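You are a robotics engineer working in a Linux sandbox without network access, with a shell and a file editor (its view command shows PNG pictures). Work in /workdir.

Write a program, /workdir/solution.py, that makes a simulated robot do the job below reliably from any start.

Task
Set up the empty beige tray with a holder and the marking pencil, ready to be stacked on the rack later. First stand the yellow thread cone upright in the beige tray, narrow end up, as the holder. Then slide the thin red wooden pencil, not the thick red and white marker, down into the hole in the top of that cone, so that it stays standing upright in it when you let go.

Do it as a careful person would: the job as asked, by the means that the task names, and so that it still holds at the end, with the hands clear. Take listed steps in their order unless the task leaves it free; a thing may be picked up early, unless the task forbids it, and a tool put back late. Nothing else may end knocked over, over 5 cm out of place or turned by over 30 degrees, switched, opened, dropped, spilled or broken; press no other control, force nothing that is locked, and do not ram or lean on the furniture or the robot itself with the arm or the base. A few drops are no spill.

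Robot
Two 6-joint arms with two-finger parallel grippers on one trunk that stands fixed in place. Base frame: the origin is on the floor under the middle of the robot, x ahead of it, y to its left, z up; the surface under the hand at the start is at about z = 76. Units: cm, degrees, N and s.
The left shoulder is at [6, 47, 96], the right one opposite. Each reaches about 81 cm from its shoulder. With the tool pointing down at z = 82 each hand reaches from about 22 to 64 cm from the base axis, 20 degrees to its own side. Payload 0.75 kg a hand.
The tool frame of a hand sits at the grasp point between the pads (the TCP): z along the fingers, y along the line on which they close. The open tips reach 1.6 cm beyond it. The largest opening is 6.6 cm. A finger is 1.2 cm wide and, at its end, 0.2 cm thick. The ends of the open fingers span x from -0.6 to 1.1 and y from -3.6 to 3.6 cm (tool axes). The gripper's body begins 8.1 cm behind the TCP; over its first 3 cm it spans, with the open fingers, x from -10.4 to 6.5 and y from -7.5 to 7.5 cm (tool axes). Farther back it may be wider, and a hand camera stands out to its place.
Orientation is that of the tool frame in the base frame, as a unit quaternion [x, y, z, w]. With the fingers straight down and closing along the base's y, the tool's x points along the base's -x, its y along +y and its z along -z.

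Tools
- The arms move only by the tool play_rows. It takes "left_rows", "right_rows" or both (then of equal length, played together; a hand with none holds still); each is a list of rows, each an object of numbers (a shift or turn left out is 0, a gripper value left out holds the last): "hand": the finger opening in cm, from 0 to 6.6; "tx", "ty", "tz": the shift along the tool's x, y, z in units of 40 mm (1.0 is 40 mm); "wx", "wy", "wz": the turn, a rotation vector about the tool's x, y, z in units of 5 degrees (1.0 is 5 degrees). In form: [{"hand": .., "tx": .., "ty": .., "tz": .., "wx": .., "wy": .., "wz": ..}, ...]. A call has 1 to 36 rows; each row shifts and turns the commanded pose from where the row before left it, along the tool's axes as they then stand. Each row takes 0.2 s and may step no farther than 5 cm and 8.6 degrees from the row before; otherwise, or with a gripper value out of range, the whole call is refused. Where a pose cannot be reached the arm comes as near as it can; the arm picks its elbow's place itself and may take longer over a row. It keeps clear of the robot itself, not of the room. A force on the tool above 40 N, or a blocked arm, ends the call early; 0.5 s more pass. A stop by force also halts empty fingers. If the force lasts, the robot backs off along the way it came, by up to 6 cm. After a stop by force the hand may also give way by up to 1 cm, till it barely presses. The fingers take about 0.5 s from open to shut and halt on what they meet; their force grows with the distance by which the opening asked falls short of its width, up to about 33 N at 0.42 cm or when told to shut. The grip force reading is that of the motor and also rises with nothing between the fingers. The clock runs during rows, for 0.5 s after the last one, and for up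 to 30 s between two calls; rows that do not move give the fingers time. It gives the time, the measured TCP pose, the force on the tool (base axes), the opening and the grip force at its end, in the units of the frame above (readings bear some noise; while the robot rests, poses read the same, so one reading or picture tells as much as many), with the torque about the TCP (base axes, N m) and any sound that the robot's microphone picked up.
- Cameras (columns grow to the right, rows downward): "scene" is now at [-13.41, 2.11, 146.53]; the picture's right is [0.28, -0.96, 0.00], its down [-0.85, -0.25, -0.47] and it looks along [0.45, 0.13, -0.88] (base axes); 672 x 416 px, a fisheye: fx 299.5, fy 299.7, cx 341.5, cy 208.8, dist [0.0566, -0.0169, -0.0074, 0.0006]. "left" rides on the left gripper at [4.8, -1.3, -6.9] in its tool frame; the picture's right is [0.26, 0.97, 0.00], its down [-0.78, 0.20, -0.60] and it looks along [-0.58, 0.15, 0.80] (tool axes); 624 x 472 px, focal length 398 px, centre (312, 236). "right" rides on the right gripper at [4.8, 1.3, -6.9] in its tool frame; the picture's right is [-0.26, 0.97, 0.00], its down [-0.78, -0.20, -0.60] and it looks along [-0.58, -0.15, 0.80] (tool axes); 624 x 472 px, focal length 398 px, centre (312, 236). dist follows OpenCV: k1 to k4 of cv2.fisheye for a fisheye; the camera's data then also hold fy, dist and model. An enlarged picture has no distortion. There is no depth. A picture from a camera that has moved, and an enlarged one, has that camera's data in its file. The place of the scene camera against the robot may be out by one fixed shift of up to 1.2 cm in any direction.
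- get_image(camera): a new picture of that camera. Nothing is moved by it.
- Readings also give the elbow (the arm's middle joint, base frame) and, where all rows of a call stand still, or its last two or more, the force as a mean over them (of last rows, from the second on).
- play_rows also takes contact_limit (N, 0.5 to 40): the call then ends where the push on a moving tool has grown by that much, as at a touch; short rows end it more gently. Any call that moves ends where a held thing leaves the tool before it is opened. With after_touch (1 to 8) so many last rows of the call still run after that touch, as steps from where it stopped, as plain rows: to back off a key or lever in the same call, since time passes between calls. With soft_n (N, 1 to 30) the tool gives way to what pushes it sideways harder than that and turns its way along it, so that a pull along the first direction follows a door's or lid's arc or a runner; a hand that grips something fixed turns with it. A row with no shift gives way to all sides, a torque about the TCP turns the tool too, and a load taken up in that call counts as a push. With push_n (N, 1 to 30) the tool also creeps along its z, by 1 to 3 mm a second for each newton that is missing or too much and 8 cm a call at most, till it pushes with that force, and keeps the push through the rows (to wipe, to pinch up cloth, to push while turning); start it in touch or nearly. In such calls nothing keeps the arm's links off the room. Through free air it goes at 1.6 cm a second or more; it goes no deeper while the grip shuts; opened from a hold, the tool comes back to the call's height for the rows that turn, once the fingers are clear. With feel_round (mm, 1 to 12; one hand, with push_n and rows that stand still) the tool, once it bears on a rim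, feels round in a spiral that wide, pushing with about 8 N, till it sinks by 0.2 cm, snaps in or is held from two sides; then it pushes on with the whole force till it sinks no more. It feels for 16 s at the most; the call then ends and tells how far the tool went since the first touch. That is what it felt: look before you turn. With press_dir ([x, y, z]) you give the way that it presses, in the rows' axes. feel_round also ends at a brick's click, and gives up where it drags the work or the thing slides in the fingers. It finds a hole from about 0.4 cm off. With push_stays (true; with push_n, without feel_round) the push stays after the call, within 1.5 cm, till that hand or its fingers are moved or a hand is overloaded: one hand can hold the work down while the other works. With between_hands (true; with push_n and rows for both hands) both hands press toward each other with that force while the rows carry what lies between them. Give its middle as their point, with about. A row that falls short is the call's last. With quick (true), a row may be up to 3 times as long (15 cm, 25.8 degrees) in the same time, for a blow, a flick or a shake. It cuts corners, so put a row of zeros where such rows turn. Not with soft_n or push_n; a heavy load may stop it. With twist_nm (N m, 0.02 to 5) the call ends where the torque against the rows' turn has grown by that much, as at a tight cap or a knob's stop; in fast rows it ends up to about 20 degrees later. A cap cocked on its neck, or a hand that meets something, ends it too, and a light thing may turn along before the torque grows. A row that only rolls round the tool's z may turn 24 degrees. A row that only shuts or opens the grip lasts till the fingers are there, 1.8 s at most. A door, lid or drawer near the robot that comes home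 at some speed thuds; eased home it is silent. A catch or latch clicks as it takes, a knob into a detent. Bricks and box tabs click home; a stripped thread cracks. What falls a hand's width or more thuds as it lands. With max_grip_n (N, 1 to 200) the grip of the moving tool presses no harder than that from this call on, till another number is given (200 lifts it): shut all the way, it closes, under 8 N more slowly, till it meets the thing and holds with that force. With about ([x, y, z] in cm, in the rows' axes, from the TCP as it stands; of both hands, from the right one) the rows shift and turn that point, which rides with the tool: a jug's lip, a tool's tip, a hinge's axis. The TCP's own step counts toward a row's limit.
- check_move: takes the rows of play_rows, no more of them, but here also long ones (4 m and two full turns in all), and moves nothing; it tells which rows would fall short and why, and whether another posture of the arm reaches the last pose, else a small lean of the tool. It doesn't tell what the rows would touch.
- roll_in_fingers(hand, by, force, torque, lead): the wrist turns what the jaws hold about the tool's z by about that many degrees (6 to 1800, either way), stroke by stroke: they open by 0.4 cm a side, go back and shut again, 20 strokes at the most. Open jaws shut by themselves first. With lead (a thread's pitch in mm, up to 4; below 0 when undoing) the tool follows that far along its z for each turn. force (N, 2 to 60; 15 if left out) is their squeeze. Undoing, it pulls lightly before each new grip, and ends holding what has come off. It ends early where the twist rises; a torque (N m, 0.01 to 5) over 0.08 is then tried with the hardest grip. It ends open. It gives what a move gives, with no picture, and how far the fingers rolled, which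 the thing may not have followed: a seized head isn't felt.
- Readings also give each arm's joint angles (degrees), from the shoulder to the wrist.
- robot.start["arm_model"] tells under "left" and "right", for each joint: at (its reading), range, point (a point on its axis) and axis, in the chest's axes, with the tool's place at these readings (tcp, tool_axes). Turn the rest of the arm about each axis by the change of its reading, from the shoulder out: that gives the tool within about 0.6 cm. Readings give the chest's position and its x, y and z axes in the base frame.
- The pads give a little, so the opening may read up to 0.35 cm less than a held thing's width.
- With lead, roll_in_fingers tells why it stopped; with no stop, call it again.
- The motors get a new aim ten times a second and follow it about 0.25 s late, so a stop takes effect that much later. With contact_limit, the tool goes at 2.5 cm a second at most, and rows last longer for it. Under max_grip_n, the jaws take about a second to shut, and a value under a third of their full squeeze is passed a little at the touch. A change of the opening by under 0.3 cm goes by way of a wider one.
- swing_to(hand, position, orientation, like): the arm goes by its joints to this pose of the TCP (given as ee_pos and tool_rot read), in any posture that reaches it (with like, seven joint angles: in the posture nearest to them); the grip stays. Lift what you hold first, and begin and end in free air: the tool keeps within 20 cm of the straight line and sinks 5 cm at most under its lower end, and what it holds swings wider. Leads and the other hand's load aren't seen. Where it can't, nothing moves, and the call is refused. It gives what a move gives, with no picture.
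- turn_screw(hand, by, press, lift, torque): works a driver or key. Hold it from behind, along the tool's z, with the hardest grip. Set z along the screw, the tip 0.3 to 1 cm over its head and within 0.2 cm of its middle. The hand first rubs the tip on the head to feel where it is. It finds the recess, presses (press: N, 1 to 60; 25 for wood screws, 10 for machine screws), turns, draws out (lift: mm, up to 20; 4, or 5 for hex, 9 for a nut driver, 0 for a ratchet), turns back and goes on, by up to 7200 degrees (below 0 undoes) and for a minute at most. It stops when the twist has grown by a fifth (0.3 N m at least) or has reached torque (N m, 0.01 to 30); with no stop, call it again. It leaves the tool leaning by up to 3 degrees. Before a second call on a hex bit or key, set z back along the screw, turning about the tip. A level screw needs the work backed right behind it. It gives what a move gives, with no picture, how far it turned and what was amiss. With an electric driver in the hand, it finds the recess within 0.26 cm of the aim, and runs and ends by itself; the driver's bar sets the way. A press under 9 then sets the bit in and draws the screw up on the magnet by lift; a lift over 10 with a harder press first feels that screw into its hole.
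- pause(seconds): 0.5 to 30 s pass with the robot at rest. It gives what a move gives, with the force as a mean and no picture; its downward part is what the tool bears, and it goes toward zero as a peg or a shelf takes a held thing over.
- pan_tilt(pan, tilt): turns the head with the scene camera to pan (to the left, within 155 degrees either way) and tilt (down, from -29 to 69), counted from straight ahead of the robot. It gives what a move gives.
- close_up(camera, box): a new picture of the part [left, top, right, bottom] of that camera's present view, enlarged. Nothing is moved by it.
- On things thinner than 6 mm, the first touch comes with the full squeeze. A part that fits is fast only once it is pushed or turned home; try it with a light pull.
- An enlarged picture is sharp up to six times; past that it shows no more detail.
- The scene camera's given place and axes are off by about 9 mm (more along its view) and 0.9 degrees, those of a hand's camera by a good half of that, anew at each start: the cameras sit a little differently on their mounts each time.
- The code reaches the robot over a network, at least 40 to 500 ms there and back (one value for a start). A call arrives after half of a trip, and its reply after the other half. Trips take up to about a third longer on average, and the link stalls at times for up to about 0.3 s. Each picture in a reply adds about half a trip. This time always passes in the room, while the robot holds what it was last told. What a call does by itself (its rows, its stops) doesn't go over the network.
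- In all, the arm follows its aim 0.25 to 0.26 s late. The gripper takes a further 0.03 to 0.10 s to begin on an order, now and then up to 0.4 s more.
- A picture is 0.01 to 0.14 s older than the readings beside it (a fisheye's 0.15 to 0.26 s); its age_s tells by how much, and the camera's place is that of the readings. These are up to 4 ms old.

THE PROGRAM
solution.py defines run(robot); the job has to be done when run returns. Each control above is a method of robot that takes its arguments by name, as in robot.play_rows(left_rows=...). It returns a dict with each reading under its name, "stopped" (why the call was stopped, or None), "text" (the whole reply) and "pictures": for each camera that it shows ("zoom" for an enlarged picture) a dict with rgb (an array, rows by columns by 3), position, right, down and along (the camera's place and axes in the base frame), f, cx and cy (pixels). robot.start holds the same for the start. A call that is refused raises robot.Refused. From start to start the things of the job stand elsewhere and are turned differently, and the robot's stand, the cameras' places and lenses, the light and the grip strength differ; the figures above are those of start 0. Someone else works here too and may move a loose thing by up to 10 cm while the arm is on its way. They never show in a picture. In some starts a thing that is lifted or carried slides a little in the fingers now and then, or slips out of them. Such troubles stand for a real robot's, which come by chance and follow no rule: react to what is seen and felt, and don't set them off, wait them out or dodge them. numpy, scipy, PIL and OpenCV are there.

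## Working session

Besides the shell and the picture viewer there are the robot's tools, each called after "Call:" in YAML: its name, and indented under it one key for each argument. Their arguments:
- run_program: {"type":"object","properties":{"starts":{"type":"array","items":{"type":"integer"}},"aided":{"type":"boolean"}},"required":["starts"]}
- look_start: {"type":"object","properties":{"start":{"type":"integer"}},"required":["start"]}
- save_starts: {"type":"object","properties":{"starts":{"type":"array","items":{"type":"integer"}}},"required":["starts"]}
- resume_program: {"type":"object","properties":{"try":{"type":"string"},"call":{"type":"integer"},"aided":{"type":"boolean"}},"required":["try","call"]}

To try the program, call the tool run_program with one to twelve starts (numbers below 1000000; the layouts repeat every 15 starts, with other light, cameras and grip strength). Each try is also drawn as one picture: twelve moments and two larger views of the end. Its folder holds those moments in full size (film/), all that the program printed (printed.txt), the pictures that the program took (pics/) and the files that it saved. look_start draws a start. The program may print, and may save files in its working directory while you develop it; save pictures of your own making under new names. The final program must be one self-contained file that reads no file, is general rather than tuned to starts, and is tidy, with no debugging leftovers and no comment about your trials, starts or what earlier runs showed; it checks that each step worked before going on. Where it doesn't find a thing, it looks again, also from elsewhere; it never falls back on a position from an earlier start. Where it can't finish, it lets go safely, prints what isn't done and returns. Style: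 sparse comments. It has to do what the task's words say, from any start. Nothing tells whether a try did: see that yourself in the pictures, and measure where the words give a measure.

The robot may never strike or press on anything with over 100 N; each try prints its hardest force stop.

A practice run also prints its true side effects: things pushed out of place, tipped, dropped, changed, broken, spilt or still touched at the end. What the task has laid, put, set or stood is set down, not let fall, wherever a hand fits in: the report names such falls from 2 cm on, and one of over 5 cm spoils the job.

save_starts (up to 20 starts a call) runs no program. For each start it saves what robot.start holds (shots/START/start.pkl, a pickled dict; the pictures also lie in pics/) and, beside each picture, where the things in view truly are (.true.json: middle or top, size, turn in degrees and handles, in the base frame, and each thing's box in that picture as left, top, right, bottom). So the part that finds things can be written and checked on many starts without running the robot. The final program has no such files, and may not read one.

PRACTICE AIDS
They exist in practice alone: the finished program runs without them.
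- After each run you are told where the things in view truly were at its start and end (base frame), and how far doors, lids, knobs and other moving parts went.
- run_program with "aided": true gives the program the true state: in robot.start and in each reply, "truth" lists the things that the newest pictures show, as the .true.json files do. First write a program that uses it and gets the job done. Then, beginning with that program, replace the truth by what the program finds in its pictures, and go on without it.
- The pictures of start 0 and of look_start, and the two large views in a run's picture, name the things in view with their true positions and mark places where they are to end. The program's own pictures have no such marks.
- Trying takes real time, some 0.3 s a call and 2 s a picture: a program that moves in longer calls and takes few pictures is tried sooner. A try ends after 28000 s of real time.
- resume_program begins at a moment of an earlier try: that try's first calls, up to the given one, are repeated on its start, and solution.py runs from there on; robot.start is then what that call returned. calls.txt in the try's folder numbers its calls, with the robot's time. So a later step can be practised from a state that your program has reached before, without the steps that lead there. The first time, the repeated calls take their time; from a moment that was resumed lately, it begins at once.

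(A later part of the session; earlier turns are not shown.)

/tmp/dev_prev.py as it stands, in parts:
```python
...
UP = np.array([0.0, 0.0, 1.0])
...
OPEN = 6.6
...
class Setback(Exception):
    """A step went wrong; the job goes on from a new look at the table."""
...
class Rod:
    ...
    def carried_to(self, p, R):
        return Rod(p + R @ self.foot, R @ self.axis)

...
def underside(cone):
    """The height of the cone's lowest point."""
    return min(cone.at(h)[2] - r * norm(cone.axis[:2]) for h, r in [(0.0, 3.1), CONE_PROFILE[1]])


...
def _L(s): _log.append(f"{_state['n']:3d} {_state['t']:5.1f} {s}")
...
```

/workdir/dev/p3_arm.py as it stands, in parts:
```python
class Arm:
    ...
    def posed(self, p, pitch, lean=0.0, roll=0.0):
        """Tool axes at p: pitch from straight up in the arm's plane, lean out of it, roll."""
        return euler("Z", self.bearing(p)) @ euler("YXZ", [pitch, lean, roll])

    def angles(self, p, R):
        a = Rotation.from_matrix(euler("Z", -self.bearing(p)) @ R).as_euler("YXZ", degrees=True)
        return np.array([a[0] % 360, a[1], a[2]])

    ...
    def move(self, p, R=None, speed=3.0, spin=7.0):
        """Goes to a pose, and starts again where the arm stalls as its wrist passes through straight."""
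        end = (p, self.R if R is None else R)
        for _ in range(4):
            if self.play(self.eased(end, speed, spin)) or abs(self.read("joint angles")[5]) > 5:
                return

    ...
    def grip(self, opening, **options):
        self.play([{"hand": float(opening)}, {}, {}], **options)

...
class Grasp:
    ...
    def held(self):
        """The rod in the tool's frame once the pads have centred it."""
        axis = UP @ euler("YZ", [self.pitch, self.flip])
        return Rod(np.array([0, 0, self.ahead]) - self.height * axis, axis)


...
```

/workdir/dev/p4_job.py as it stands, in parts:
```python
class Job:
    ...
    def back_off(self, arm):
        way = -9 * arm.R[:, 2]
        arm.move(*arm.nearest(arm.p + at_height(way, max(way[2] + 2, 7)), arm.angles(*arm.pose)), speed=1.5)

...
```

```bash
cd /workdir && sed -n 520,940p solution.py
```

```text
class Eyes:
    """The cameras; `shift` is the scene camera's error as a hand's camera has measured it."""

    def __init__(self, robot):
        self.robot, self.shift = robot, np.zeros(3)
        self.colours = {side: table_colour(View(robot.start["pictures"][side])) for side in ("left", "right")}
        robot.pan_tilt(pan=-10, tilt=52)
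        self.wide = View(robot.get_image(camera="scene")["pictures"]["scene"])
        self.colours["scene"] = table_colour(self.wide)

    def developed(self, picture, camera):
        view = View(picture, self.colours[camera])
        if camera == "scene":
            view.p += self.shift
        return view

    def view(self, camera):
        return self.developed(self.robot.get_image(camera=camera)["pictures"][camera], camera)

    def zoom(self, point, half):
        radius = min(half * self.wide.f[0] / norm(point - self.wide.p), self.wide.size[1] / 2 - 1)
        middle = np.clip(self.wide.project(point - self.shift), radius, self.wide.size - radius)
        box = np.r_[middle - radius, middle + radius].tolist()
        return self.developed(self.robot.close_up(camera="scene", box=box)["pictures"]["zoom"], "scene")


class Arm:
    """One arm: its kinematics, and moves given as poses in the base frame."""

    def __init__(self, robot, readings, side):
        self.robot, self.readings, self.side = robot, readings, side
        model = robot.start["arm_model"][side]
        point = np.array(model["point"])
        self.shoulder = point[1] + robot.start["chest position"]
        self.upper, self.fore = norm(point[3] - point[1]), norm(point[5] - point[3])
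        self.hand = norm(model["tcp"] - point[5])
        self.bend = angle(point[3] - point[1], UP) * np.sign(point[3][0] - point[1][0]) - model["at"][1]
        self.limits = np.delete(model["range"], 2, axis=0)
        self.sign = 1.0 if side == "right" else -1.0

    def read(self, name):
        return self.readings[f"{self.side}_{name}"]

    @property
    def p(self):
        return np.array(self.read("ee_pos"), float)

    @property
    def R(self):
        return Rotation.from_quat(self.read("tool_rot")).as_matrix()

    @property
    def pose(self):
        return self.p, self.R

    @property
    def width(self):
        return self.read("grip_width")

    def bearing(self, p):
        return azimuth(p - self.shoulder)

    def posed(self, p, pitch, lean=0.0, roll=0.0):
        """Tool axes at p: pitch from straight up in the arm's plane, lean out of it, roll."""
        return euler("Z", self.bearing(p)) @ euler("YXZ", [pitch, lean, roll])

    def angles(self, p, R):
        a = Rotation.from_matrix(euler("Z", -self.bearing(p)) @ R).as_euler("YXZ", degrees=True)
        return np.array([a[0] % 360, a[1], a[2]])

    def links(self, wrist):
        """The pitch of the upper arm and of the forearm for a place of the wrist."""
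        r, z = apart(wrist, self.shoulder), wrist[2] - self.shoulder[2]
        d = np.hypot(r, z)
        upper = np.arctan2(r, z) - np.arccos(min(1.0, (self.upper**2 + d**2 - self.fore**2) / (2 * self.upper * d)))
        fore = np.arctan2(r - self.upper * np.sin(upper), z - self.upper * np.cos(upper))
        return np.degrees(upper), np.degrees(fore) % 360

    def joints(self, p, R):
        """Joint angles for a pose, or None where it is out of reach."""
        wrist = p - self.hand * R[:, 2]
        out = wrist - self.shoulder
        if not 15 < norm(out) < self.upper + self.fore - 1.4 or norm(out[:2]) < 9:
            return None
        upper, fore = self.links(wrist)
        M = euler("ZY", [azimuth(out), fore]).T @ R
        twist = (azimuth(M[:, 2]) + 90) % 180 - 90 if norm(M[:2, 2]) > 0.02 else 0.0
        M = euler("Z", -twist) @ M
        pitch = np.degrees(np.arctan2(M[0, 2], M[2, 2]))
        roll = azimuth((euler("Y", -pitch) @ M)[:, 0])
        lift = upper - self.bend
        q = np.array([azimuth(out), lift, fore - lift, twist, pitch, roll])
        if np.any(q < self.limits[:, 0] + 1) or np.any(q > self.limits[:, 1] - 1):
            return None
        return np.insert(q * [self.sign, 1, 1, self.sign, 1, self.sign], 2, 0.0)

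    def elbow(self, p, R):
        """How far the elbow is bent at a pose; the straighter it is, the more friction reads as force."""
        joints = self.joints(p, R)
        return 0.0 if joints is None else joints[3]

    def nearest(self, p, angles, elbow=50.0):
        """The pose with these angles, drawn toward the middle of the arm's range till it is in reach."""
        R = self.posed(p, *angles)
        inward = at_height(self.shoulder + 42 * heading(self.bearing(p)), p[2]) - p
        places = (p + share * inward for share in np.linspace(0, 1, 61))
        return next((place for place in places if self.elbow(place, R) > elbow), p), R

    def line(self, start, end, shares):
        """Poses along a straight line; the lean fades where the wrist is straight, lest it flip over."""
        def kink(p, pitch):
            return pitch - self.links(p - self.hand * self.posed(p, pitch)[:, 2])[1] + 1e-9

        angles = np.array([self.angles(*start), self.angles(*end)])
        kinks = np.array([kink(start[0], angles[0, 0]), kink(end[0], angles[1, 0])])
        poses = []
        for share in shares:
            weights = np.array([1 - share, share])
            p, (pitch, _, roll) = weights @ [start[0], end[0]], weights @ angles
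            lean = weights * np.clip(2 * kink(p, pitch) / kinks - 1, 0, 1) @ angles[:, 1]
            poses.append((p, self.posed(p, pitch, lean, roll)))
        return poses

    def turn_to(self, end):
        return norm(self.angles(*end) - self.angles(*self.pose)) + abs(self.bearing(end[0]) - self.bearing(self.p))

    def rows(self, poses):
        steps = [[*((p1 - p0) @ R0 / 4), *(turn_vector(R0.T @ R1) / 5)]
                 for (p0, R0), (p1, R1) in zip(poses, poses[1:])]
        return [dict(zip(("tx", "ty", "tz", "wx", "wy", "wz"), map(float, step))) for step in steps]

    def route(self, p, R):
        """Stops that lead to a pose over the things on the table, turning the hand near the robot."""
        high = max(p[2], TRAVEL_HEIGHT)
        old, new = self.angles(*self.pose), self.angles(p, R)
        stops = [(at_height(self.p, TRAVEL_HEIGHT), old)] if self.p[2] < TRAVEL_HEIGHT - 3 else []
        if norm(new - old) > 30:
            stops += [(np.array([min(place[0], 36.0), place[1], high]), angles)
                      for place, angles in ((self.p, old), (p, new)) if place[0] > 38]
        return [self.nearest(*stop) for stop in [*stops, (at_height(p, high), new), (p, new)]]

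    def can_pass(self, stops, opening=None):
        """Whether the arm reaches these poses; the robot judges that with the fingers as they stand."""
        if opening and abs(self.width - opening) > 0.3:
            self.grip(opening)
        poses = [self.pose]
        for stop in stops:
            poses += self.line(poses[-1], stop, np.linspace(0, 1, 36 // len(stops) + 1)[1:])
        try:
            return "fall short" not in self.robot.check_move(**{f"{self.side}_rows": self.rows(poses)})["text"]
        except self.robot.Refused:
            return False

    def order(self, control, **arguments):
        try:
            reply = control(**arguments)
        except self.robot.Refused as refusal:
            raise Setback(f"the {self.side} arm refused a move: {refusal}") from refusal
        self.readings.update(reply)
        if reply["stopped"]:
            raise Setback(f"the {self.side} arm was stopped: {reply['stopped']}")

    def play(self, rows, **options):
        """Plays rows; false where one of them fell short."""
        for i in range(0, len(rows), 36):
            self.order(self.robot.play_rows, **{f"{self.side}_rows": rows[i:i + 36]}, **options)
            if "out of reach" in self.readings["text"]:
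                return False
        return True

    def eased(self, end, speed, spin):
        """Rows to a pose, of about `speed` cm and `spin` degrees each."""
        count = int(np.ceil(1.35 * max(norm(end[0] - self.p) / speed, self.turn_to(end) / spin, 0.1)))
        while True:
            t = np.linspace(0, 1, count + 1)
            poses = self.line(self.pose, end, 0.3 * t + 0.7 * t * t * (3 - 2 * t))
            if all(norm(turn_vector(a[1].T @ b[1])) < 8.3 for a, b in zip(poses, poses[1:])):
                return self.rows(poses)
            count += 2

    def move(self, p, R=None, speed=3.0, spin=7.0):
        """Goes to a pose, and starts again where the arm stalls as its wrist passes through straight."""
        end = (p, self.R if R is None else R)
        for _ in range(4):
            if self.play(self.eased(end, speed, spin)) or abs(self.read("joint angles")[5]) > 5:
                return

    def reach(self, p, R=None, within=0.3, **pace):
        """Goes to a pose and takes up what the soft joints leave of the way."""
        R = self.R if R is None else R
        for _ in range(3):
            self.move(p, R, **pace)
            if norm((p - self.p) * [1, 1, 0.5]) < within and norm(turn_vector(R.T @ self.R)) < 2:
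                break

    def sink(self, p, R, axis, steps):
        """Goes down a line toward p in steps that are each aimed anew; gives how far the hand stayed behind."""
        step, lag = (self.p - p) @ axis / steps, 0.0
        for _ in range(steps):
            aim = p + ((self.p - p) @ axis - step) * axis
            self.move(aim, R, speed=0.6, spin=3.0)
            lag += self.p[2] - aim[2]
        return lag

    def travel(self, p, R, within=0.5):
        *stops, end = self.route(p, R)
        for stop in stops:
            if norm(stop[0] - end[0]) > 1:
                self.move(*stop)
        self.reach(*end, within=within)

    def grip(self, opening, **options):
        self.play([{"hand": float(opening)}, {}, {}], **options)

    def press_down(self):
        """Creeps down till the hand or its load bears on something, then takes the push off."""
        for _ in range(7):
            height = self.p[2]
            played = self.play([{}] * 7, push_n=2.5, press_dir=(-self.R[2]).tolist())
            if played and height - self.p[2] < 0.25 and self.read("force")[2] > 1.5:
                return self.move(self.p + 0.45 * UP)
        raise Setback("the hand found nothing to bear on")

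    def unlock_elbow(self):
        """A straight elbow may fold the wrong way; bending the wrist past its limit starts it the right way."""
        for _ in range(5):
            joints = self.read("joint angles")
            if joints[3] > self.bend + 5:
                return
            R = self.posed(self.p, *self.angles(*self.pose) + [self.limits[4, 1] + 6 - joints[5], 0, 0])
            self.move(self.p + self.hand * (R[:, 2] - self.R[:, 2]), R)
        raise Setback(f"the {self.side} elbow is locked")

    def park(self):
        p = np.array([28.0, -50.0 * self.sign, 112.0])
        R = self.posed(p, 180)
        self.unlock_elbow()
        if norm(self.p - p) > 4 or angle(self.R[:, 2], -UP) > 10:
            self.travel(p, R, within=3)
        if abs(self.read("joint angles")[4]) > 90:
            self.order(self.robot.swing_to, hand=self.side, position=p.tolist(), like=self.joints(p, R).tolist(),
                       orientation=Rotation.from_matrix(R).as_quat().tolist())


@dataclass
class Grasp:
    """A hold on a rod: how far from its foot, from which side, and the tool's pitch against it."""
    arm: Arm
    height: float
    side: np.ndarray
    pitch: float
    flip: float = 0.0
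    ahead: float = 0.0
    roll: float = None

    def pose(self, rod, back=0.0):
        R = frame(rod.axis, self.side) @ euler("YZ", [self.pitch, self.flip])
        p = rod.at(self.height) - self.ahead * R[:, 2]
        pitch, lean, roll = self.arm.angles(p, R)
        self.roll = roll if self.roll is None else self.roll + wrap(roll - self.roll)
        return p - back * R[:, 2], self.arm.posed(p, pitch, lean, np.clip(self.roll, -168, 168))

    @property
    def held(self):
        """The rod in the tool's frame once the pads have centred it."""
        axis = UP @ euler("YZ", [self.pitch, self.flip])
        return Rod(np.array([0, 0, self.ahead]) - self.height * axis, axis)


def placing(held, goal, facing):
    """The tool pose that brings a held rod to a goal, with the hand facing that way round it."""
    R = frame(goal.axis, facing) @ frame(held.axis, np.array([-1.0, 0.0, 1.0])).T
    return goal.foot - R @ held.foot, R


def hand_balls(p, R, opening):
    """The hand as balls: their middles and radii, the fingertips first."""
    y = opening / 2
    half = [(0, y + 0.1, 1.2, 0.4), (0, y + 0.7, -1.5, 0.9), (0, y + 1.5, -5, 1.8), (0, 5.2, -10.5, 2.6),
            (4.8, 1.0, -8.5, 2.4), (-7.6, 2.0, -11, 3.5), (0, 0, -11, 3.5), (0, 0, -16, 4.0), (0, 0, -21, 4.5)]
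    balls = np.array([(x, sign * y, z, r) for x, y, z, r in half for sign in (1, -1)])
    return p + balls[:, :3] @ R.T, balls[:, 3]


class Job:
    def __init__(self, robot):
        readings = dict(robot.start)
        self.arms = [Arm(robot, readings, side) for side in ("right", "left")]
        self.eyes = self.table = self.tray = self.cone = self.pencil = None
        self.cone_set_down = False
        self.cone_done = False
        self.load = self.holder = self.held = self.glimpse = self.ground = None
        self.missed_holds = []
        self.cone_squeeze = 16
        self.robot = robot

    def step(self):
        """Looks at the table and does the next thing that is missing; true once nothing is."""
        self.survey()
        self.cone_done = self.cone_set_down and self.cone.tilt < 6 and self.tray.inside(self.cone.foot) > 3.3
        if not self.cone_done:
            if self.pencil is not None:
                self.pencil = self.search(self.find_pencil, self.pencil.at(8.6))
            self.move_cone()
            return False
        if holds_pencil(self.eyes.zoom(self.cone.at(9.0), 11), self.cone):
            return True
        self.pencil = self.search(self.find_pencil, self.pencil and self.pencil.at(8.6))
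        if self.pencil is None:
            raise Impasse("the pencil is not to be seen")
        grasp = self.plan_pencil()
        if grasp is None:
            self.move_cone(to_free_pencil=True)
        else:
            self.move_pencil(grasp)
        return False

    # Looking

    def looks(self, near):
        if near is not None:
            yield self.eyes.zoom(near, 19), near, 19
        for y in (-12, 22, -40):
            centre = np.array([42.0, y, TABLE])
            yield self.eyes.zoom(centre, 38), centre, 38
        for arm in self.arms:
            for y, way in ((45, 0), (45, 90), (12, 90), (12, 0)):
                p, way = np.array([30.0, -y * arm.sign, 106.0]), heading(way * arm.sign)
                arm.travel(p, frame(-UP, -way), within=3)
                yield self.eyes.view(arm.side), at_height(p, TABLE) + 15 * way, 28
            arm.park()

    def search(self, find, near):
        """Looks where a thing was, then over the table, then through the hands' cameras."""
        found = next(filter(None, (find(*look) for look in self.looks(near))), None)
        for arm in self.arms:
            arm.park()
        return found

    def find_cone(self, view, centre, half):
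        cone = find_cone(view)
        return cone and (half > 20 and find_cone(self.eyes.zoom(cone.at(5.6), 11)) or cone)

    def find_tray(self, view, centre, half):
        tray, clearness = find_tray(view, centre, half)
        return tray if clearness > 0.35 else None

    def find_pencil(self, view, centre, half):
        fits = []
        for stroke in red_strokes(view, centre, half):
            from_hand = view.p[2] < 130
            closer = view if from_hand else self.eyes.zoom(stroke.at(8.6), 13)
            for guess in (stroke, Rod(stroke.at(PENCIL_LENGTH), -stroke.axis)):
                fits.append(lying_pencil(closer, guess, 2.5, self.tray))
            if max(match for _, match in fits) > 13:
                break
        pencil, match = max(fits, key=lambda fit: fit[1], default=(None, 0.0))
        return pencil if match > (11.5 if half < 20 else 7.5) else None

    def survey(self):
        for arm in self.arms:
            arm.park()
        self.eyes = self.eyes or Eyes(self.robot)
        self.table = Table(self.eyes.view("scene"))
        self.cone = self.search(self.find_cone, self.cone and self.cone.at(5.6))
        if self.cone is None:
            raise Impasse("the yellow cone is not to be seen")
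        self.tray = self.search(self.find_tray, self.tray and self.tray.centre)
        if self.tray is None:
            raise Impasse("the beige tray is not to be seen")

    def calibrate(self, error):
        error = flat(error)
        self.eyes.shift += error
        self.tray.centre += error
        self.table.grid += error
        if self.table.lamp is not None:
            self.table.lamp += error

    # Room to move

    def clearance(self, pose, opening, cone=None):
        """The least gap between the hand and the table, the tray's rim, the lamp and the cone."""
        middles, radii = hand_balls(*pose, opening)
        z = middles[:, 2] - TABLE
        gaps = [np.where(radii > 2, z, 99), np.hypot(self.tray.inside(middles), np.maximum(z - TRAY_RIM, 0)),
                FAR_LIMIT - middles[:, 0]]
        if self.table.lamp is not None:
            gaps.append(np.hypot(np.maximum(apart(middles, self.table.lamp) - 5.8, 0), np.maximum(z - 3.5, 0)))
            gaps += [apart(middles, self.table.lamp + [x, 0, 0]) - 2.5 for x in (-1.5, 2, 6, 10, 14)]
        if cone is not None:
            gaps += [np.linalg.norm(middles - cone.at(h), axis=1) - r for h, r in ((2, 3.3), (5.5, 3), (9.4, 2.7))]
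        return (np.min(gaps, axis=0) - radii).min()

    def possible(self, arm, poses, opening, cone=None, gap=0.5):
        return all(arm.joints(*pose) is not None and self.clearance(pose, opening, cone) > gap for pose in poses)

    def room(self):
        rod = self.cone if self.load is None else getattr(self, self.load)
        return np.minimum(self.table.room(rod), -self.tray.inside(self.table.grid))

    def clear_spot(self, *arms):
        """The roomiest place on the table that these arms reach."""
        grid = self.table.grid
        score = np.minimum(self.room(), 11) - np.maximum(0, 31 - grid[..., 0]) - 0.03 * apart(grid, arms[0].p)
        if self.table.lamp is not None:
            score -= 0.7 * np.maximum(0, 21 - apart(grid, self.table.lamp))
        for arm in arms:
            score -= 0.5 * np.maximum(0, np.abs(apart(grid, arm.shoulder) - 43) - 8)
        return grid[np.unravel_index(score.argmax(), score.shape)].copy()

    def free_for_cone(self, place):
        room = self.room().flat[apart(self.table.grid, place).argmin()]
        return room > 3.8 or self.tray.inside(place) > 4.3 or apart(place, self.cone.foot) < 1.5

    # The cone

    def cone_goals(self, to_free_pencil):
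        """Places in the tray, the middle first, that leave a fallen pencil free."""
        offsets = sorted(product((0, -3, 3, -5.3, 5.3), (0, -2.3, 2.3)), key=lambda offset: np.hypot(*offset))
        goals = [Rod(self.tray.centre + euler("Z", self.tray.yaw) @ [*offset, TRAY_FLOOR], UP) for offset in offsets]
```

```bash
cd /workdir && sed -n 940,1366p solution.py
```

```text
        goals = [Rod(self.tray.centre + euler("Z", self.tray.yaw) @ [*offset, TRAY_FLOOR], UP) for offset in offsets]
        if self.pencil is None:
            return goals
        goals = [goal for goal in goals if apart(self.pencil.at(np.arange(18.0)), goal.foot).min() > 4.3]
        freeing = [goal for goal in goals if next(self.pencil_grasps(goal), None)]
        return freeing if to_free_pencil else freeing or goals

    def cone_grasps(self, arm, goal):
        """Grasps that suit a goal; those that leave the elbow well bent there come first."""
        if self.cone.tilt < 45:
            for offset in (0, 20, -20):
                side = heading(arm.bearing(self.cone.foot) + offset)
                grasps = [Grasp(arm, 7.4, side, pitch) for pitch in (150, 135, 120, 165, 110, 180)]
                yield from sorted(grasps, key=lambda grasp: -min(62, arm.elbow(*self.cone_pose(arm, grasp.held, goal))))
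        else:
            ways = product((125, 115, 135, 105), [0]) if goal.tilt < 45 else product((90, 70, 110), (0, 180))
            for lean, (pitch, flip) in product((0, 12, -12), ways):
                yield Grasp(arm, 6.8, turn(lean * self.cone.axis) @ -UP, pitch, flip)

    def cone_moves(self, to_free_pencil):
        """Arms and goals: into the tray, or else to a place from which that can be done."""
        arms = sorted(self.arms, key=lambda arm: apart(self.cone.foot, arm.shoulder) - 10 * arm.sign)
        for goal in self.cone_goals(to_free_pencil):
            yield from ((arm, goal) for arm in arms)
        for arm in [] if to_free_pencil else arms:
            spot = self.clear_spot(arm) if self.cone.tilt > 45 else self.clear_spot(*arms)
            if self.cone.tilt > 45 or apart(spot, self.cone.foot) > 5:
                yield arm, Rod(spot, UP)
            for way in (120, -120) if self.cone.tilt > 45 else ():
                axis = unit(heading(arm.bearing(spot) + way) - 0.1 * UP)
                yield arm, Rod(spot + 3.1 * UP - 5 * axis, axis)

    def cone_pose(self, arm, held, goal):
        return placing(held, goal, heading(arm.bearing(goal.foot)) if goal.tilt < 45 else -UP)

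    def plan_cone(self, to_free_pencil):
        checks = 0
        for arm, goal in self.cone_moves(to_free_pencil):
            for grasp in self.cone_grasps(arm, goal):
                p, R = self.cone_pose(arm, grasp.held, goal)
                poses = [grasp.pose(self.cone, 9.5), grasp.pose(self.cone), (p + CARRY_GAP * UP, R), (p, R)]
                if self.possible(arm, poses, OPEN) and all(abs(arm.joints(*pose)[5]) > 5 for pose in poses):
                    checks += 1
                    if checks <= 40 and arm.can_pass(arm.route(*poses[0]) + poses[1:], OPEN):
                        return grasp, goal
        raise Impasse("the pencil is out of reach" if to_free_pencil else "the cone is out of reach")

    def move_cone(self, to_free_pencil=False):
        grasp, goal = self.plan_cone(to_free_pencil)
        uncalibrated = self.eyes.shift.copy()
        self.take_cone(grasp)
        goal = Rod(goal.foot + self.eyes.shift - uncalibrated, goal.axis)
        self.carry_cone(goal)
        if self.tray.inside(goal.foot) > 0:
            self.follow_tray(goal)
        self.lower_cone()

    def take_cone(self, grasp):
        arm, cone = grasp.arm, self.cone
        arm.grip(OPEN, max_grip_n=self.cone_squeeze)
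        arm.travel(*grasp.pose(cone, 9.5))
        for back, leeway in ((9.5, 7.0), (4.5, 1.8), (0.3, 1.3), (0.3, 1.3), (0.3, 1.3)):
            seen = track_cone(self.eyes.view(arm.side), cone)
            error = seen and seen.at(grasp.height) - cone.at(grasp.height)
            if seen is None or norm(error) > leeway:
                raise Setback("the cone is not where the hand expected it")
            from_above = back == 9.5 and find_cone(self.eyes.zoom(cone.at(5.6), 12))
            if from_above:
                if norm(from_above.at(5.6) - cone.at(5.6)) > 1.2:
                    raise Setback("the cone has been moved")
                self.calibrate(error)
            self.cone = cone = Rod(cone.foot + error, cone.axis)
            p, R = grasp.pose(cone, back)
            if norm(p - arm.p) > 0.5:
                arm.reach(p, R, within=0.25, speed=1.2)
            elif back < 1:
                break
        arm.grip(0)
        self.load, self.holder, self.held = "cone", arm, cone.seen_from(*arm.pose).centred()
        self.ground, self.cone_set_down = underside(self.held.carried_to(*arm.pose)), False
        if not 3.9 < arm.width < 5.7:
            raise Setback("the fingers did not close on the cone's body")
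        self.glimpse = self.cone_in_hand()
        if cone.tilt > 6:
            self.held, self.ground = self.glimpse, underside(self.glimpse.carried_to(*arm.pose))

    def cone_in_hand(self):
        arm = self.holder
        seen = track_cone(self.eyes.view(arm.side), self.held.carried_to(*arm.pose), 20.0)
        if seen is None or arm.width < 1.5:
            raise Setback("the cone has left the fingers")
        return seen.seen_from(*arm.pose).centred()

    def cone_slid(self):
        seen = self.cone_in_hand()
        slid = norm(seen.at(7.0) - self.glimpse.at(7.0)) > 0.9 or angle(seen.axis, self.glimpse.axis) > 6
        if slid:
            self.held = self.glimpse = seen
            self.cone_squeeze = 30
        return slid

    def carry_cone(self, goal):
        """Carries the cone low over the table, with a look at it after every stretch."""
        arm = self.holder
        for _ in range(30):
            p, R = self.cone_pose(arm, self.held, goal)
            end = arm.nearest(p + CARRY_GAP * UP, arm.angles(p, R), elbow=0.0)
            way, swing = apart(end[0], arm.p), arm.turn_to(end)
            lifted = underside(self.held.carried_to(*arm.pose)) > self.ground + CARRY_GAP - 0.7
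            if lifted and way < 0.7 and swing < 4:
                return
            p, R = arm.line(arm.pose, end, [lifted / max(1.0, way / 5, swing / 25)])[0]
            arm.move(p + UP * (self.ground + CARRY_GAP - underside(self.held.carried_to(p, R))), R, speed=1.0, spin=5.0)
            if self.cone_slid():
                cone = self.held.carried_to(*arm.pose)
                if cone.tilt < 15 and self.free_for_cone(cone.foot):
                    raise Setback("the cone has slid in the fingers")
        raise Setback("the cone could not be carried to its place")

    def follow_tray(self, goal):
        """Makes sure that the tray is under the cone before it is lowered."""
        offset = goal.foot - self.tray.centre
        for _ in range(3):
            view = self.eyes.zoom(self.tray.centre + 3 * UP, 24)
            tray, clearness = find_tray(view, self.tray.centre, 26)
            self.tray = tray if clearness > 0.25 else self.tray
            cone = self.held.carried_to(*self.holder.pose)
            seen = track_cone(view, cone, 2.0)
            if seen:
                self.calibrate(cone.at(3.0) - view.along_ray(seen.at(3.0), cone.at(3.0)[2]))
            goal = Rod(self.tray.centre + offset, UP)
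            if apart(goal.foot, cone.foot) < 1.3:
                return
            if self.holder.joints(*self.cone_pose(self.holder, self.held, goal)) is None:
                raise Setback("the tray has been moved")
            self.carry_cone(goal)

    def lower_cone(self):
        arm = self.holder
        gap = underside(self.held.carried_to(*arm.pose)) - self.ground
        if gap > 1.6:
            arm.move(arm.p - (gap - 1.3) * UP, speed=0.6)
        arm.press_down()
        self.cone = self.held.carried_to(*arm.pose)
        self.cone_set_down = True
        self.release(OPEN)

    def release(self, opening):
        self.load = None
        self.holder.grip(opening)
        self.back_off(self.holder)

    def back_off(self, arm):
        way = -9 * arm.R[:, 2]
        arm.move(*arm.nearest(arm.p + at_height(way, max(way[2] + 2, 7)), arm.angles(*arm.pose)), speed=1.5)

    # The pencil

    def insertion_poses(self, arm, held, cone):
        """Tool poses with the pencil's point over the hole, for which the way down is free too."""
        for offset in (12, 0, 25, -12):
            facing = heading(arm.bearing(cone.foot) + offset * arm.sign)
            p, R = placing(held, Rod(cone.at(CONE_HEIGHT + 3.5), UP), facing)
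            low = p - UP * min(CONE_HEIGHT + 3.5, p[2] - cone.at(CONE_HEIGHT + 1.5)[2])
            if self.possible(arm, [(p, R), (low, R)], 0.8, cone, 0.0) and arm.can_pass([(p, R), (low, R)]):
                yield p, R

    def pencil_grasps(self, cone):
        """Square holds near the eraser first; the others serve to move the pencil to a better place."""
        heights = {14.2: 0, 15.2: 1, 13.2: 1.2, 8.6: 5, 11.5: 5.1, 5.5: 5.2, 3.0: 5.3}
        pitches = {90: 0, 105: 1.1, 120: 2.2, 75: 3, 60: 6}
        leans = {0: 0, 10: 7, -10: 7, 18: 14, -18: 14}

        def cost(grasp, lean):
            p, R = grasp.pose(self.pencil)
            misses = sum(abs(grasp.height - height) < 3 for height in self.missed_holds[1:])
            return (max(heights[grasp.height], 5.5 * bool(grasp.flip)) + pitches[grasp.pitch] + leans[lean] + 3 * misses
                    + max(0, 50 - grasp.arm.elbow(p, R)) / 6 + apart(p, grasp.arm.shoulder) / 100 - grasp.arm.sign / 2)

        ways = [(Grasp(arm, height, turn(lean * self.pencil.axis) @ -UP, pitch, flip, 1.2), lean)
                for arm, height, pitch, lean, flip in product(self.arms, heights, pitches, leans, (0, 180))]
        for grasp, _ in sorted(ways, key=lambda way: cost(*way)):
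            if self.has_room(grasp, cone, 0.5) and self.clearance(self.hover(grasp), OPEN, cone) > 0.5:
                yield grasp

    def has_room(self, grasp, cone, gap):
        return self.possible(grasp.arm, [grasp.pose(self.pencil, back) for back in (0, 3)], PENCIL_OPENING, cone, gap)

    def hover(self, grasp):
        p, R = grasp.pose(self.pencil, 11)
        return grasp.arm.nearest(p + 3 * R[:, 0], grasp.arm.angles(p, R))

    def way_down(self, grasp, margin):
        """The last poses of a grasp, with a margin toward the robot's body."""
        p, R = grasp.pose(self.pencil)
        return [(p, R), (p - [margin, 0, 0.3], R)]

    def plan_pencil(self):
        for grasp in islice(self.pencil_grasps(self.cone), 200):
            if grasp.arm.can_pass(grasp.arm.route(*self.hover(grasp)) + self.way_down(grasp, 0.8), PENCIL_OPENING):
                return grasp
        return None

    def move_pencil(self, grasp):
        self.missed_holds.append(grasp.height)
        arm = self.take_pencil(self.approach_pencil(grasp))
        self.missed_holds.clear()
        spot = self.clear_spot(arm)
        arm.move(*arm.nearest(at_height(arm.p, TABLE + 17), arm.angles(*arm.pose)), speed=2.0)
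        arm.move(*arm.nearest(at_height(spot, TABLE + 17), arm.angles(*arm.pose)), speed=2.0)
        if self.held.foot[0] > 10:
            arm.move(arm.p, arm.posed(arm.p, 180))
            upright = placing(self.held, Rod(at_height(spot, TABLE + 15), UP), heading(arm.bearing(spot)))
            arm.move(*upright, spin=6.0)
            self.check_swivel()
            self.insert_pencil()
        else:
            self.lay_pencil()

    def sight_pencil(self, arm, slack):
        seen, match = lying_pencil(self.eyes.view(arm.side), self.pencil, slack, self.tray)
        if match < 3 or angle(seen.axis, self.pencil.axis) > 14:
            raise Setback("the pencil is not where the hand expected it")
        self.pencil = seen

    def approach_pencil(self, grasp):
        """Brings the hand over the pencil; picks another grasp where the closer look calls for it."""
        arm = grasp.arm
        for _ in range(4):
            arm.grip(OPEN, max_grip_n=200)
            arm.travel(*self.hover(grasp))
            self.sight_pencil(arm, 5.0)
            if self.has_room(grasp, self.cone, 0.2) and arm.can_pass(self.way_down(grasp, 0.5), PENCIL_OPENING):
                return grasp
            grasp = self.plan_pencil()
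            if grasp is None or grasp.arm is not arm:
                break
        raise Setback("the pencil cannot be taken from here")

    def take_pencil(self, grasp):
        arm = grasp.arm
        for height, slack in ((3.0, 1.5), (2.0, 1.0), (0.7, None)):
            p, R = grasp.pose(self.pencil)
            if not self.has_room(grasp, self.cone, -0.2):
                raise Setback("the pencil has been moved")
            arm.reach(p + height * UP, R, within=0.25, speed=1.5)
            if slack:
                self.sight_pencil(arm, slack)
        if abs(arm.R[2, 1]) > 0.1:
            arm.grip(1.7)
        arm.press_down()
        arm.grip(0)
        if not 0.35 < arm.width < 0.95:
            raise Setback("the fingers did not close on the pencil")
        self.load, self.holder, self.held = "pencil", arm, grasp.held
        arm.reach(arm.p + 3 * UP, within=1.0, speed=1.0)
        self.check_grip()
        return arm

    def check_grip(self):
        if self.holder.width < 0.3:
            raise Setback("the pencil has left the fingers")

    def check_swivel(self):
        """Finds out whether the pencil has turned about the line on which the fingers close."""
        self.check_grip()
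        p, R = self.holder.pose
        view = self.eyes.zoom(p - 5 * UP, 18)
        pivot = self.held.at(-self.held.foot @ self.held.axis)

        def turned(Q):
            return Rod(pivot + Q @ (self.held.foot - pivot), Q @ self.held.axis)

        guesses = [turned(euler("Y", -swivel)).carried_to(p, R) for swivel in range(-30, 101, 10)]
        traces = [(*trace_pencil(view, guess, 3.0, (1.5, 12.0)), guess) for guess in guesses]
        normal, clearness, guess = max(traces, key=lambda trace: trace[1])
        if clearness < 0.5:
            raise Setback("the pencil is not to be seen in the fingers")
        axis = crossing([(normal, view.p), (R[:, 1], p)], guess).axis @ R
        if angle(axis, self.held.axis) > 10:
            self.held = turned(turn_onto(self.held.axis, axis))

    def insert_pencil(self):
        arm = self.holder
        watcher = next(other for other in self.arms if other is not arm)
        for _ in range(4):
            pose = next(self.insertion_poses(arm, self.held, self.cone), None)
            if pose is None or norm(self.held.foot) < 11:
                raise Setback("the pencil cannot be put in as it is held")
            way = -75 * arm.sign
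            place = self.cone.at(CONE_HEIGHT + 17) - 19 * heading(way)
            watcher.travel(place, euler("ZYZ", [way, 159, -15 * arm.sign]), within=1.5)
            arm.reach(*pose, within=0.6, speed=2.0)
            if self.lower_pencil(watcher):
                self.release(3.5)
                return
            self.draw_pencil_out()
            self.cone = find_cone(self.eyes.zoom(self.cone.at(5.6), 20)) or self.cone
            if self.cone.tilt > 6 or self.tray.inside(self.cone.foot) < 3.3:
                raise Setback("the cone no longer stands in the tray")
        raise Setback("the pencil would not go into the hole")

    def watch_pencil(self, watcher, sightings, slack):
        """The pencil against the cone; `sightings` holds the cone as each of the two cameras saw it."""
        self.check_grip()
        views = [self.eyes.zoom(self.cone.at(CONE_HEIGHT + 3), 16), self.eyes.view(watcher.side)]
        cones = [track_cone(view, self.cone) for view in views]
        if not all(cones):
            return None
        hole = views[0].along_ray(cones[0].at(CONE_HEIGHT), self.cone.at(CONE_HEIGHT)[2])
        if apart(hole, self.cone.foot) > 2.5:
            return None
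        sightings[:] = sightings or cones
        views = [view.aligned(seen, self.cone) for view, seen in zip(views, sightings)]
        guess = self.held.carried_to(*self.holder.pose)
        pencil = standing_pencil(views, guess, slack, self.cone)
        if pencil is None:
            return guess if guess.foot[2] < hole[2] - 4 else None
        self.held = pencil.seen_from(*self.holder.pose)
        return pencil

    def lower_pencil(self, watcher):
        """Steers the point into the hole and the pencil down to the tray; false where that fails."""
        arm, hole, sightings, lag = self.holder, self.cone.at(CONE_HEIGHT), [], 0.0
        for look in range(18):
            pencil = self.watch_pencil(watcher, sightings, 1.5 if look else 3.5)
            if pencil is None:
                return False
            height = (pencil.foot - hole) @ pencil.axis
            miss = norm(pencil.at(-height) - hole)
            if height < -0.2 and miss > 0.6:
                return False
            if height < -6.3:
                arm.press_down()
                return self.held.carried_to(*arm.pose).foot[2] < hole[2] - 8
            if height > -0.2:
                sightings.clear()
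                straight = pencil.tilt < 2.5 or look > 5
                aimed = straight and miss < (0.27 if height < 1.9 else 0.7)
                goal = (-1.8 if height < 1.9 else 1.3) if aimed else np.clip(height, 1.1, 2.5)
            else:
                goal = max(height - 3.0, -7.3)
            axis = pencil.axis if pencil.tilt < (1.5 if height > 1.6 else 3.0) else UP
            R = turn_onto(pencil.axis, axis) @ arm.R
            p = hole + goal * axis - R @ self.held.foot
            if goal > 0:
                arm.reach(p, R, within=0.2, speed=0.6, spin=3.0)
                lag = 0.0
                continue
            lag += arm.sink(p, R, axis, steps=3 if height > -0.2 else 1)
            if lag > 4.5:
                arm.move(arm.p + lag * UP)
                return False
        return False

    def draw_pencil_out(self):
        arm = self.holder
        pencil = self.held.carried_to(*arm.pose)
        depth = self.cone.at(CONE_HEIGHT + 3.5)[2] - pencil.foot[2]
        if depth > 0 and pencil.tilt < 20:
            arm.reach(arm.p + depth * pencil.axis, within=0.6, speed=1.0)

    def lay_pencil(self):
        """Lays the pencil on a clear spot; where it hangs askew, the hand goes down round its point."""
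        arm = self.holder
        self.draw_pencil_out()
        inserters = [other for other in self.arms if apart(self.cone.foot, other.shoulder) < 78]
        spot = self.clear_spot(arm, *([] if arm in inserters else inserters))
        R = frame(-UP, heading(-90 * arm.sign))
        length, way = norm(self.held.foot), R[:, 0] * (1 if unit(self.held.foot)[0] > -0.3 else -1)
        hang = max(0.0, np.arctan2(self.held.axis @ R.T @ UP, -self.held.axis @ R.T @ way))
        end = spot + (8.6 - length) * way + 2.4 * UP
        arm.move(*arm.nearest(at_height(spot, max(arm.p[2], TABLE + 17)), arm.angles(*arm.pose)), speed=2.0)
        arm.move(*arm.nearest(arm.p, arm.angles(spot, R)))
        arc = [end + length * ((1 - np.cos(a)) * way + np.sin(a) * UP) for a in np.linspace(hang, 0, 2 + int(hang * 4))]
        for p in [arc[0] + 3 * UP, *arc]:
            arm.move(p, R, speed=1.2)
        arm.press_down()
        self.pencil = Rod(at_height(spot, TABLE + 0.4) + 8.6 * way, -way)
        self.release(PENCIL_OPENING)

    # Setbacks

    def let_go(self):
        """Sets down what is held, opens the hands and takes them away."""
        if self.load:
            with suppress(Setback):
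                self.holder.play([{}] * 3)
        if self.load == "pencil" and self.holder.width > 0.3:
            with suppress(Setback):
                self.lay_pencil()
        elif self.load == "cone" and self.holder.width > 2:
            cone = self.held.carried_to(*self.holder.pose)
            if not self.free_for_cone(cone.foot) and underside(cone) > self.ground + 1:
                with suppress(Setback):
                    self.carry_cone(Rod(self.clear_spot(self.holder), UP))
            with suppress(Setback):
                self.lower_cone()
        self.load = None
        for arm in self.arms:
            with suppress(Setback):
                if arm.width < OPEN - 0.5:
                    arm.grip(PENCIL_OPENING if arm.p[2] < TABLE + 4 and arm.width < 3 else OPEN)
            with suppress(Setback):
                if arm.p[2] < TRAVEL_HEIGHT - 5:
                    self.back_off(arm)


def run(robot):
    job, impasses = Job(robot), 0
    for _ in range(ATTEMPTS):
        try:
            if job.step():
                print("Done: the cone stands in the tray and the pencil stands in the cone.")
                return
        except (Setback, robot.Refused, ValueError) as setback:
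            print(f"Setback: {setback}")
            job.let_go()
            impasses = impasses + 1 if isinstance(setback, Impasse) else 0
            if impasses == 4:
                break
    with suppress(Setback):
        for arm in job.arms:
            arm.park()
    if not job.cone_done:
        print("Not done: the cone does not stand in the tray.")
    print("Not done: the pencil does not stand in the cone.")
```

```bash
cd /workdir && ls dev shots | head -80; cat dev/ds.py; cat py
```

```text
dev:
d.py
ds.py
e10.py
e11.py
e2.py
e3.py
e4.py
e5.py
e6.py
e7.py
e8.py
e9.py
ej.py
gtest.py
harness.py
inject.py
lib0.py
mont.py
p1_geom.py
p2_see.py
p3_arm.py
p4_job.py
resume.py

shots:
0
1
10
109
11
12
13
14
15
16
17
18
19
2
3
4
5
6
7
8
9
exec(open('/workdir/dev/d.py').read())
import re
def picmap(run):
    calls=[l.split() for l in open(f'/workdir/runs/{run}/calls.txt')]
    ns=[int(c[0]) for c in calls if c[3] in('get_image','close_up')]
    fs=sorted((int(os.path.basename(f).split('_')[0]),os.path.basename(f)[:-4].split('_')[1]) for f in glob.glob(f'/workdir/runs/{run}/pics/*.png'))
    fs=[f for f in fs if f[0]>0]
    return dict(zip(ns,fs))
def rod(s):
    m=re.match(r'Rod\(\[(.*?)\],\[(.*?)\]',s)
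    return m and Rod(np.array(m.group(1).split(),float),unit(np.array(m.group(2).split(),float)))
def cone_cases(pat):
    out=[]
    for r in sorted(glob.glob(f'/workdir/runs/{pat}')):
        run=os.path.basename(r)
        if not os.path.exists(r+'/log.txt'): continue
        pm=picmap(run); L=open(r+'/log.txt').read().splitlines(); T=None; last=None
        for i,l in enumerate(L):
            m=re.search(r'T thread cone (.*)',l)
            if m: T=eval(m.group(1))
            m=re.match(r'\s*(\d+)\s+[\d.]+\s+(track_cone|find_cone) -> (.*)',l)
            if m:
                n=int(m.group(1))
                if m.group(2)=='track_cone' and i+1<len(L) and 'track_cone' in L[i+1] and int(L[i+1].split()[0])==n: n-=1
                if n in pm: out.append(dict(run=run,pic=pm[n],kind=m.group(2),old=rod(m.group(3)),T=T,last=last,call=n))
                last=rod(m.group(3)) or last
    return out
#!/bin/bash
cd /workdir; PYTHONPATH=$PYTHONPATH:/workdir/dev exec python3 "$@"
```

```bash
cd /workdir && cat dev/d.py; echo ------; cat dev/inject.py; echo ------; cat dev/harness.py; ls runs | tail -20; ls shots/0; cat shots/0/pics/*scene.true.json | head -60
```

```text
import sys,json,pickle,glob,os,time
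for _p in ['p1_geom','p2_see','p3_arm']:
    if os.path.exists(f'/workdir/dev/{_p}.py'): exec(compile(open(f'/workdir/dev/{_p}.py').read(),_p,'exec'))
np.set_printoptions(precision=2,suppress=True,linewidth=200)
def load(f):
    f=f[:-4] if f.endswith('.png') else f
    d=json.load(open(f+'.json')); d['rgb']=cv2.imread(f+'.png')[...,::-1].copy(); return View(d)
def show(rgb,f='/tmp/a.png'): cv2.imwrite(f,np.clip(rgb,0,255).astype(np.uint8)[...,::-1])
def tile(ims,cols,w=None):
    ims=[np.clip(i,0,255).astype(np.uint8) for i in ims]
    if w: ims=[cv2.resize(i,(w,int(i.shape[0]*w/i.shape[1])),interpolation=cv2.INTER_AREA) for i in ims]
    H=max(i.shape[0] for i in ims);W=max(i.shape[1] for i in ims)
    out=np.zeros((H*((len(ims)+cols-1)//cols),W*cols,3),np.uint8)
    for k,i in enumerate(ims): out[k//cols*H:k//cols*H+i.shape[0],k%cols*W:k%cols*W+i.shape[1]]=i
    return out
def dots(im,uv,col=(0,255,255),r=1):
    for u in np.reshape(uv,(-1,2)):
        if abs(u).max()<5000: cv2.circle(im,(int(round(u[0])),int(round(u[1]))),r,col,-1)
CN,PN,TN='thread cone','pencil','button tray'
def data(run): return pickle.load(open(f'/workdir/runs/{run}/data.pkl','rb'))
R6=[f'006_start{s}' for s in (1,2,3,4,5,7,8,10,12,14)]
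def white(v):
    g=np.stack(np.meshgrid(np.arange(36,56,1.),np.arange(-50,45,1.),[76.]),-1).reshape(-1,3)
    uv=v.project(g); c=v.sample(uv[v.shows(uv)]); s=c.sum(1)
    return np.median(c[s>0.7*np.percentile(s,75)],0)
def views(r):
    D=data(r); W={c:table_colour(load(f'/workdir/runs/{r}/pics/000_{c}')) for c in('left','right')}
    W['scene']=table_colour(View(D[0]['pic']))
    for e in D: e['v']=View(e['pic'],W[e['cam']]); e['run']=r
    return D
def rgb8(v): return np.ascontiguousarray(np.clip(v.rgb*[185,172,140],0,255).astype(np.uint8))
def tcone(e):
    t=e['T'][CN]; return Rod(np.array(t['centre'])-5.8*UP,UP)
def tpen(e):
    t=e['T'][PN]; d=heading(t['yaw']); return Rod(np.array(t['centre'])+8.6*d,-d)
def loadc(run,n,cam):
    first=sorted(glob.glob(f'/workdir/runs/{run}/pics/*_scene.png'))[1]
    W=table_colour(load(first)) if cam in('zoom','scene') else table_colour(load(f'/workdir/runs/{run}/pics/000_{cam}'))
    f=f'/workdir/runs/{run}/pics/{n:03d}_{cam}'
    d=json.load(open(f+'.json')); d['rgb']=cv2.imread(f+'.png')[...,::-1].copy(); return View(d,W)
------


# ---- practice only: lets the load go at a random moment ----
_J = {}
_ji = Job.__init__
def _jinit(self, robot):
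    _ji(self, robot); _J['job'] = self
Job.__init__ = _jinit
_pg = _Proxy.__getattr__
def _pget(s, name):
    call = _pg(s, name)
    if name != 'play_rows': return call
    def c(**k):
        job = _J.get('job')
        if 'rng' not in _J:
            _J['rng'] = np.random.default_rng(int(abs(np.sum(s.start['pictures']['scene']['rgb'].astype(np.int64)))) + SEED)
            _J['delay'] = _J['rng'].uniform(*WINDOW); _J['left'] = 1
            _L(f'INJECT delay {_J["delay"]:.1f}')
        if job and job.load == TARGET and (NEAR is None or apart(job.holder.p, job.cone.foot) < NEAR) and _J['left'] and f'{job.holder.side}_rows' in k:
            key = f'{job.holder.side}_rows'; rows = k[key]
            t0 = _J.setdefault('t0', _state['t'])
            n = int((t0 + _J['delay'] - _state['t']) / 0.2)
            if n < len(rows) and 'hand' not in rows[0]:
                _J['left'] -= 1
                _L('INJECT now')
                if n > 0: call(**{**k, key: rows[:n]})
                call(**{key: [{'hand': 2.5 if TARGET == 'pencil' else 6.6}, {}, {}, {}]})
                r = dict(call(**{key: [{'hand': 0.0}, {}, {}]}))
                r['stopped'] = 'the held thing left the tool'
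                return r
        return call(**k)
    return c
_Proxy.__getattr__ = _pget
TARGET, WINDOW, SEED, NEAR = 'cone', (5, 14), 7, None
------


# ---- development harness ----
import traceback as _tb, functools as _ft
np.set_printoptions(precision=2, suppress=True, linewidth=200)
_log = []
_state = dict(n=0, T={}, t=0)
def _f(x):
    if isinstance(x, Rod): return f'Rod({np.round(x.foot,2)},{np.round(x.axis,2)},tilt {x.tilt:.1f})'
    if isinstance(x, Grasp): return f'Grasp({x.arm.side},h{x.height},side{np.round(x.side,2)},p{x.pitch},f{x.flip},roll{x.roll and round(x.roll)})'
    if isinstance(x, Tray): return f'Tray({np.round(x.centre,1)},{x.yaw})'
    if isinstance(x, Arm): return x.side
    if isinstance(x, (tuple, list)): return '(' + ','.join(map(_f, x)) + ')'
    if isinstance(x, np.ndarray): return str(np.round(x, 2)) if x.size <= 3 else '.'
    if isinstance(x, float): return f'{x:.2f}'
    if isinstance(x, (View, Job)): return ''
    return str(x)
def _L(s): _log.append(f"{_state['n']:3d} {_state['t']:5.1f} {s}")
class _Proxy:
    def __init__(s, r): s._r = r; s.start = r.start; s.Refused = r.Refused
    def __getattr__(s, name):
        f = getattr(s._r, name)
        def call(**k):
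            r = f(**k); _state['n'] += 1; _state['t'] = r.get('time_s', _state['t'])
            for t in r.get('truth', []):
                n = t['name']
                if n == 'thread cone' and t['centre'][2] > 87 and t['centre'][1] > 22 and t['centre'][0] > 52: continue
                if n in ('thread cone', 'pencil', 'button tray'):
                    v = (t['centre'], t['yaw'], t['tilt']); o = _state['T'].get(n)
                    if o is None or norm(np.array(o[0]) - v[0]) > 0.25 or abs(o[2] - v[2]) > 2:
                        _state['T'][n] = v; _L(f'      T {n} {v}')
            if name == 'play_rows':
                sd = 'left' if 'left_rows' in k else 'right'; rows = k[sd + '_rows']
                o = {a: b for a, b in k.items() if 'rows' not in a and a != 'press_dir'}
                _L(f"    > {sd[0]} n{len(rows)} {rows[0].get('hand','')} {o or ''} p{r[sd+'_ee_pos']} F{r[sd+'_force']} w{r[sd+'_grip_width']} g{r[sd+'_grasp_force']} q{np.round(r[sd+'_joint angles']).astype(int).tolist()} {r['stopped'] or ''} {'SHORT' if 'short' in r['text'] else ''} {[l for l in r['text'].splitlines() if 'sound' in l.lower() or 'heard' in l.lower()] or ''}")
            if name == 'check_move' and 'short' in r['text']: _L('    ? ' + r['text'][:200])
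            return r
        return call
def _wrap(owner, name):
    f = owner[name] if isinstance(owner, dict) else getattr(owner, name)
    @_ft.wraps(f)
    def g(*a, **k):
        if not isinstance(owner, dict): _L(f'{name}({",".join(filter(None,map(_f,a)))})')
        r = f(*a, **k)
        if r is not None or isinstance(owner, dict): _L(f'  {name} -> {_f(r)}')
        return r
    if isinstance(owner, dict): owner[name] = g
    else: setattr(owner, name, g)
for _n in 'find_cone track_cone find_tray lying_pencil standing_pencil holds_pencil'.split(): _wrap(globals(), _n)
for _n in 'survey calibrate clear_spot take_cone cone_slid carry_cone follow_tray lower_cone plan_pencil take_pencil approach_pencil check_swivel insert_pencil lower_pencil draw_pencil_out lay_pencil let_go release'.split():
    if hasattr(Job, _n): _wrap(Job, _n)
_run, _print = run, print
def print(*a): _L('PRINT ' + ' '.join(map(str, a))); _print(*a)
def run(robot):
    try: _run(_Proxy(robot))
    except BaseException: _log.append(_tb.format_exc()); raise
    finally: open('log.txt', 'w').write('\n'.join(_log) + '\n')
036_start217
036_start219
037_start224
037_start225
037_start227
037_start228
037_start229
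037_start230
037_start232
037_start234
037_start236
037_start237
037_start238
037_start239
038_start0
038_start12
038_start13
038_start14
038_start6
038_start9
pics
start.pkl
{"time_s": 0.0, "things": [{"name": "thread cone", "centre": [47.5, -7.7, 81.8], "size": [6.2, 6.2, 11.6], "yaw": -63.0, "tilt": 0, "foot_top_z": [76.0, 87.6], "box": [420, 127, 447, 164]}, {"name": "button tray", "centre": [39.9, 9.8, 77.0], "size": [20.0, 14.0, 2.0], "yaw": 114.0, "tilt": 0, "foot_top_z": [76.0, 78.0], "box": [332, 136, 409, 185]}, {"name": "pencil", "centre": [51.4, -14.0, 76.4], "size": [17.2, 0.8, 0.8], "yaw": -1.0, "tilt": 0, "foot_top_z": [76.0, 76.8], "box": [447, 130, 455, 173]}, {"name": "pocket piece", "centre": [61.5, -3.0, 76.0], "corners": [[56.5, 3.0, 76.0], [56.5, -9.0, 76.0], [66.5, -9.0, 76.0], [66.5, 3.0, 76.0]], "top_z": 76.0, "box": [400, 109, 441, 135]}, {"name": "lamp button", "centre": [66.1, -24.5, 79.7], "moves": "slides", "axis": [0.0, 0.0, -1.0], "now": -0.0, "shut_open": [0.0, 0.2]}, {"name": "lamp gooseneck", "centre": [72.8, -25.7, 92.3], "moves": "turns", "axis": [0.0, 1.0, 0.0], "pivot": [62.5, -24.5, 79.4], "now": 0.2, "shut_open": [0.0, -30.0], "box": [479, 68, 510, 131]}, {"name": "gooseneck lamp", "centre": [64.5, -24.5, 77.7], "size": [10.8, 10.8, 3.4], "yaw": 90.0, "tilt": 0, "foot_top_z": [76.0, 79.4], "box": [467, 115, 499, 143]}, {"name": "marker pen", "centre": [42.5, -47.8, 76.9], "size": [13.5, 2.0, 1.8], "yaw": 90.0, "tilt": 0, "foot_top_z": [76.0, 77.8], "box": [530, 191, 568, 208]}, {"name": "table drawer", "centre": [47.7, 11.0, 66.2], "handles": [[30.4, 11.0, 67.5]], "moves": "slides", "axis": [-1.0, 0.0, 0.0], "now": 0.0, "shut_open": [0.0, 22.0], "box": [328, 187, 389, 206]}]}
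```

```bash
cd /workdir && cat > dev/topple.py <<'EOF'


# ---- practice only: tips the cone over once, on the table or in the tray ----
_T = dict(done=False)
def _topple(job):
    _T['done'] = True
    arm = job.holder
    rng = np.random.default_rng(int(np.sum(job.robot.start['pictures']['scene']['rgb'].astype(np.int64))))
    _L('INJECT topple')
    arm.move(arm.p + 3 * UP)
    a = arm.angles(*arm.pose)
    a[0] += -42 if a[0] > 130 else 42
    arm.move(arm.p, arm.posed(arm.p, *a))
    arm.move(arm.p - UP * (underside(job.held.carried_to(*arm.pose)) - job.ground - 1.0), speed=1.0)
    job.load = None
    arm.grip(OPEN)
    job.back_off(arm)
    raise Setback('practice: the cone was tipped over')
_cc, _lc = Job.carry_cone, Job.lower_cone
def _cc2(self, goal):
    odd = int(np.sum(self.robot.start['pictures']['scene']['rgb'].astype(np.int64))) % 2
    if not _T['done'] and odd: _topple(self)
    return _cc(self, goal)
def _lc2(self):
    if not _T['done']: _topple(self)
    return _lc(self)
Job.carry_cone, Job.lower_cone = _cc2, _lc2
EOF
./build topple.py
```

```text
1450 solution.py
```

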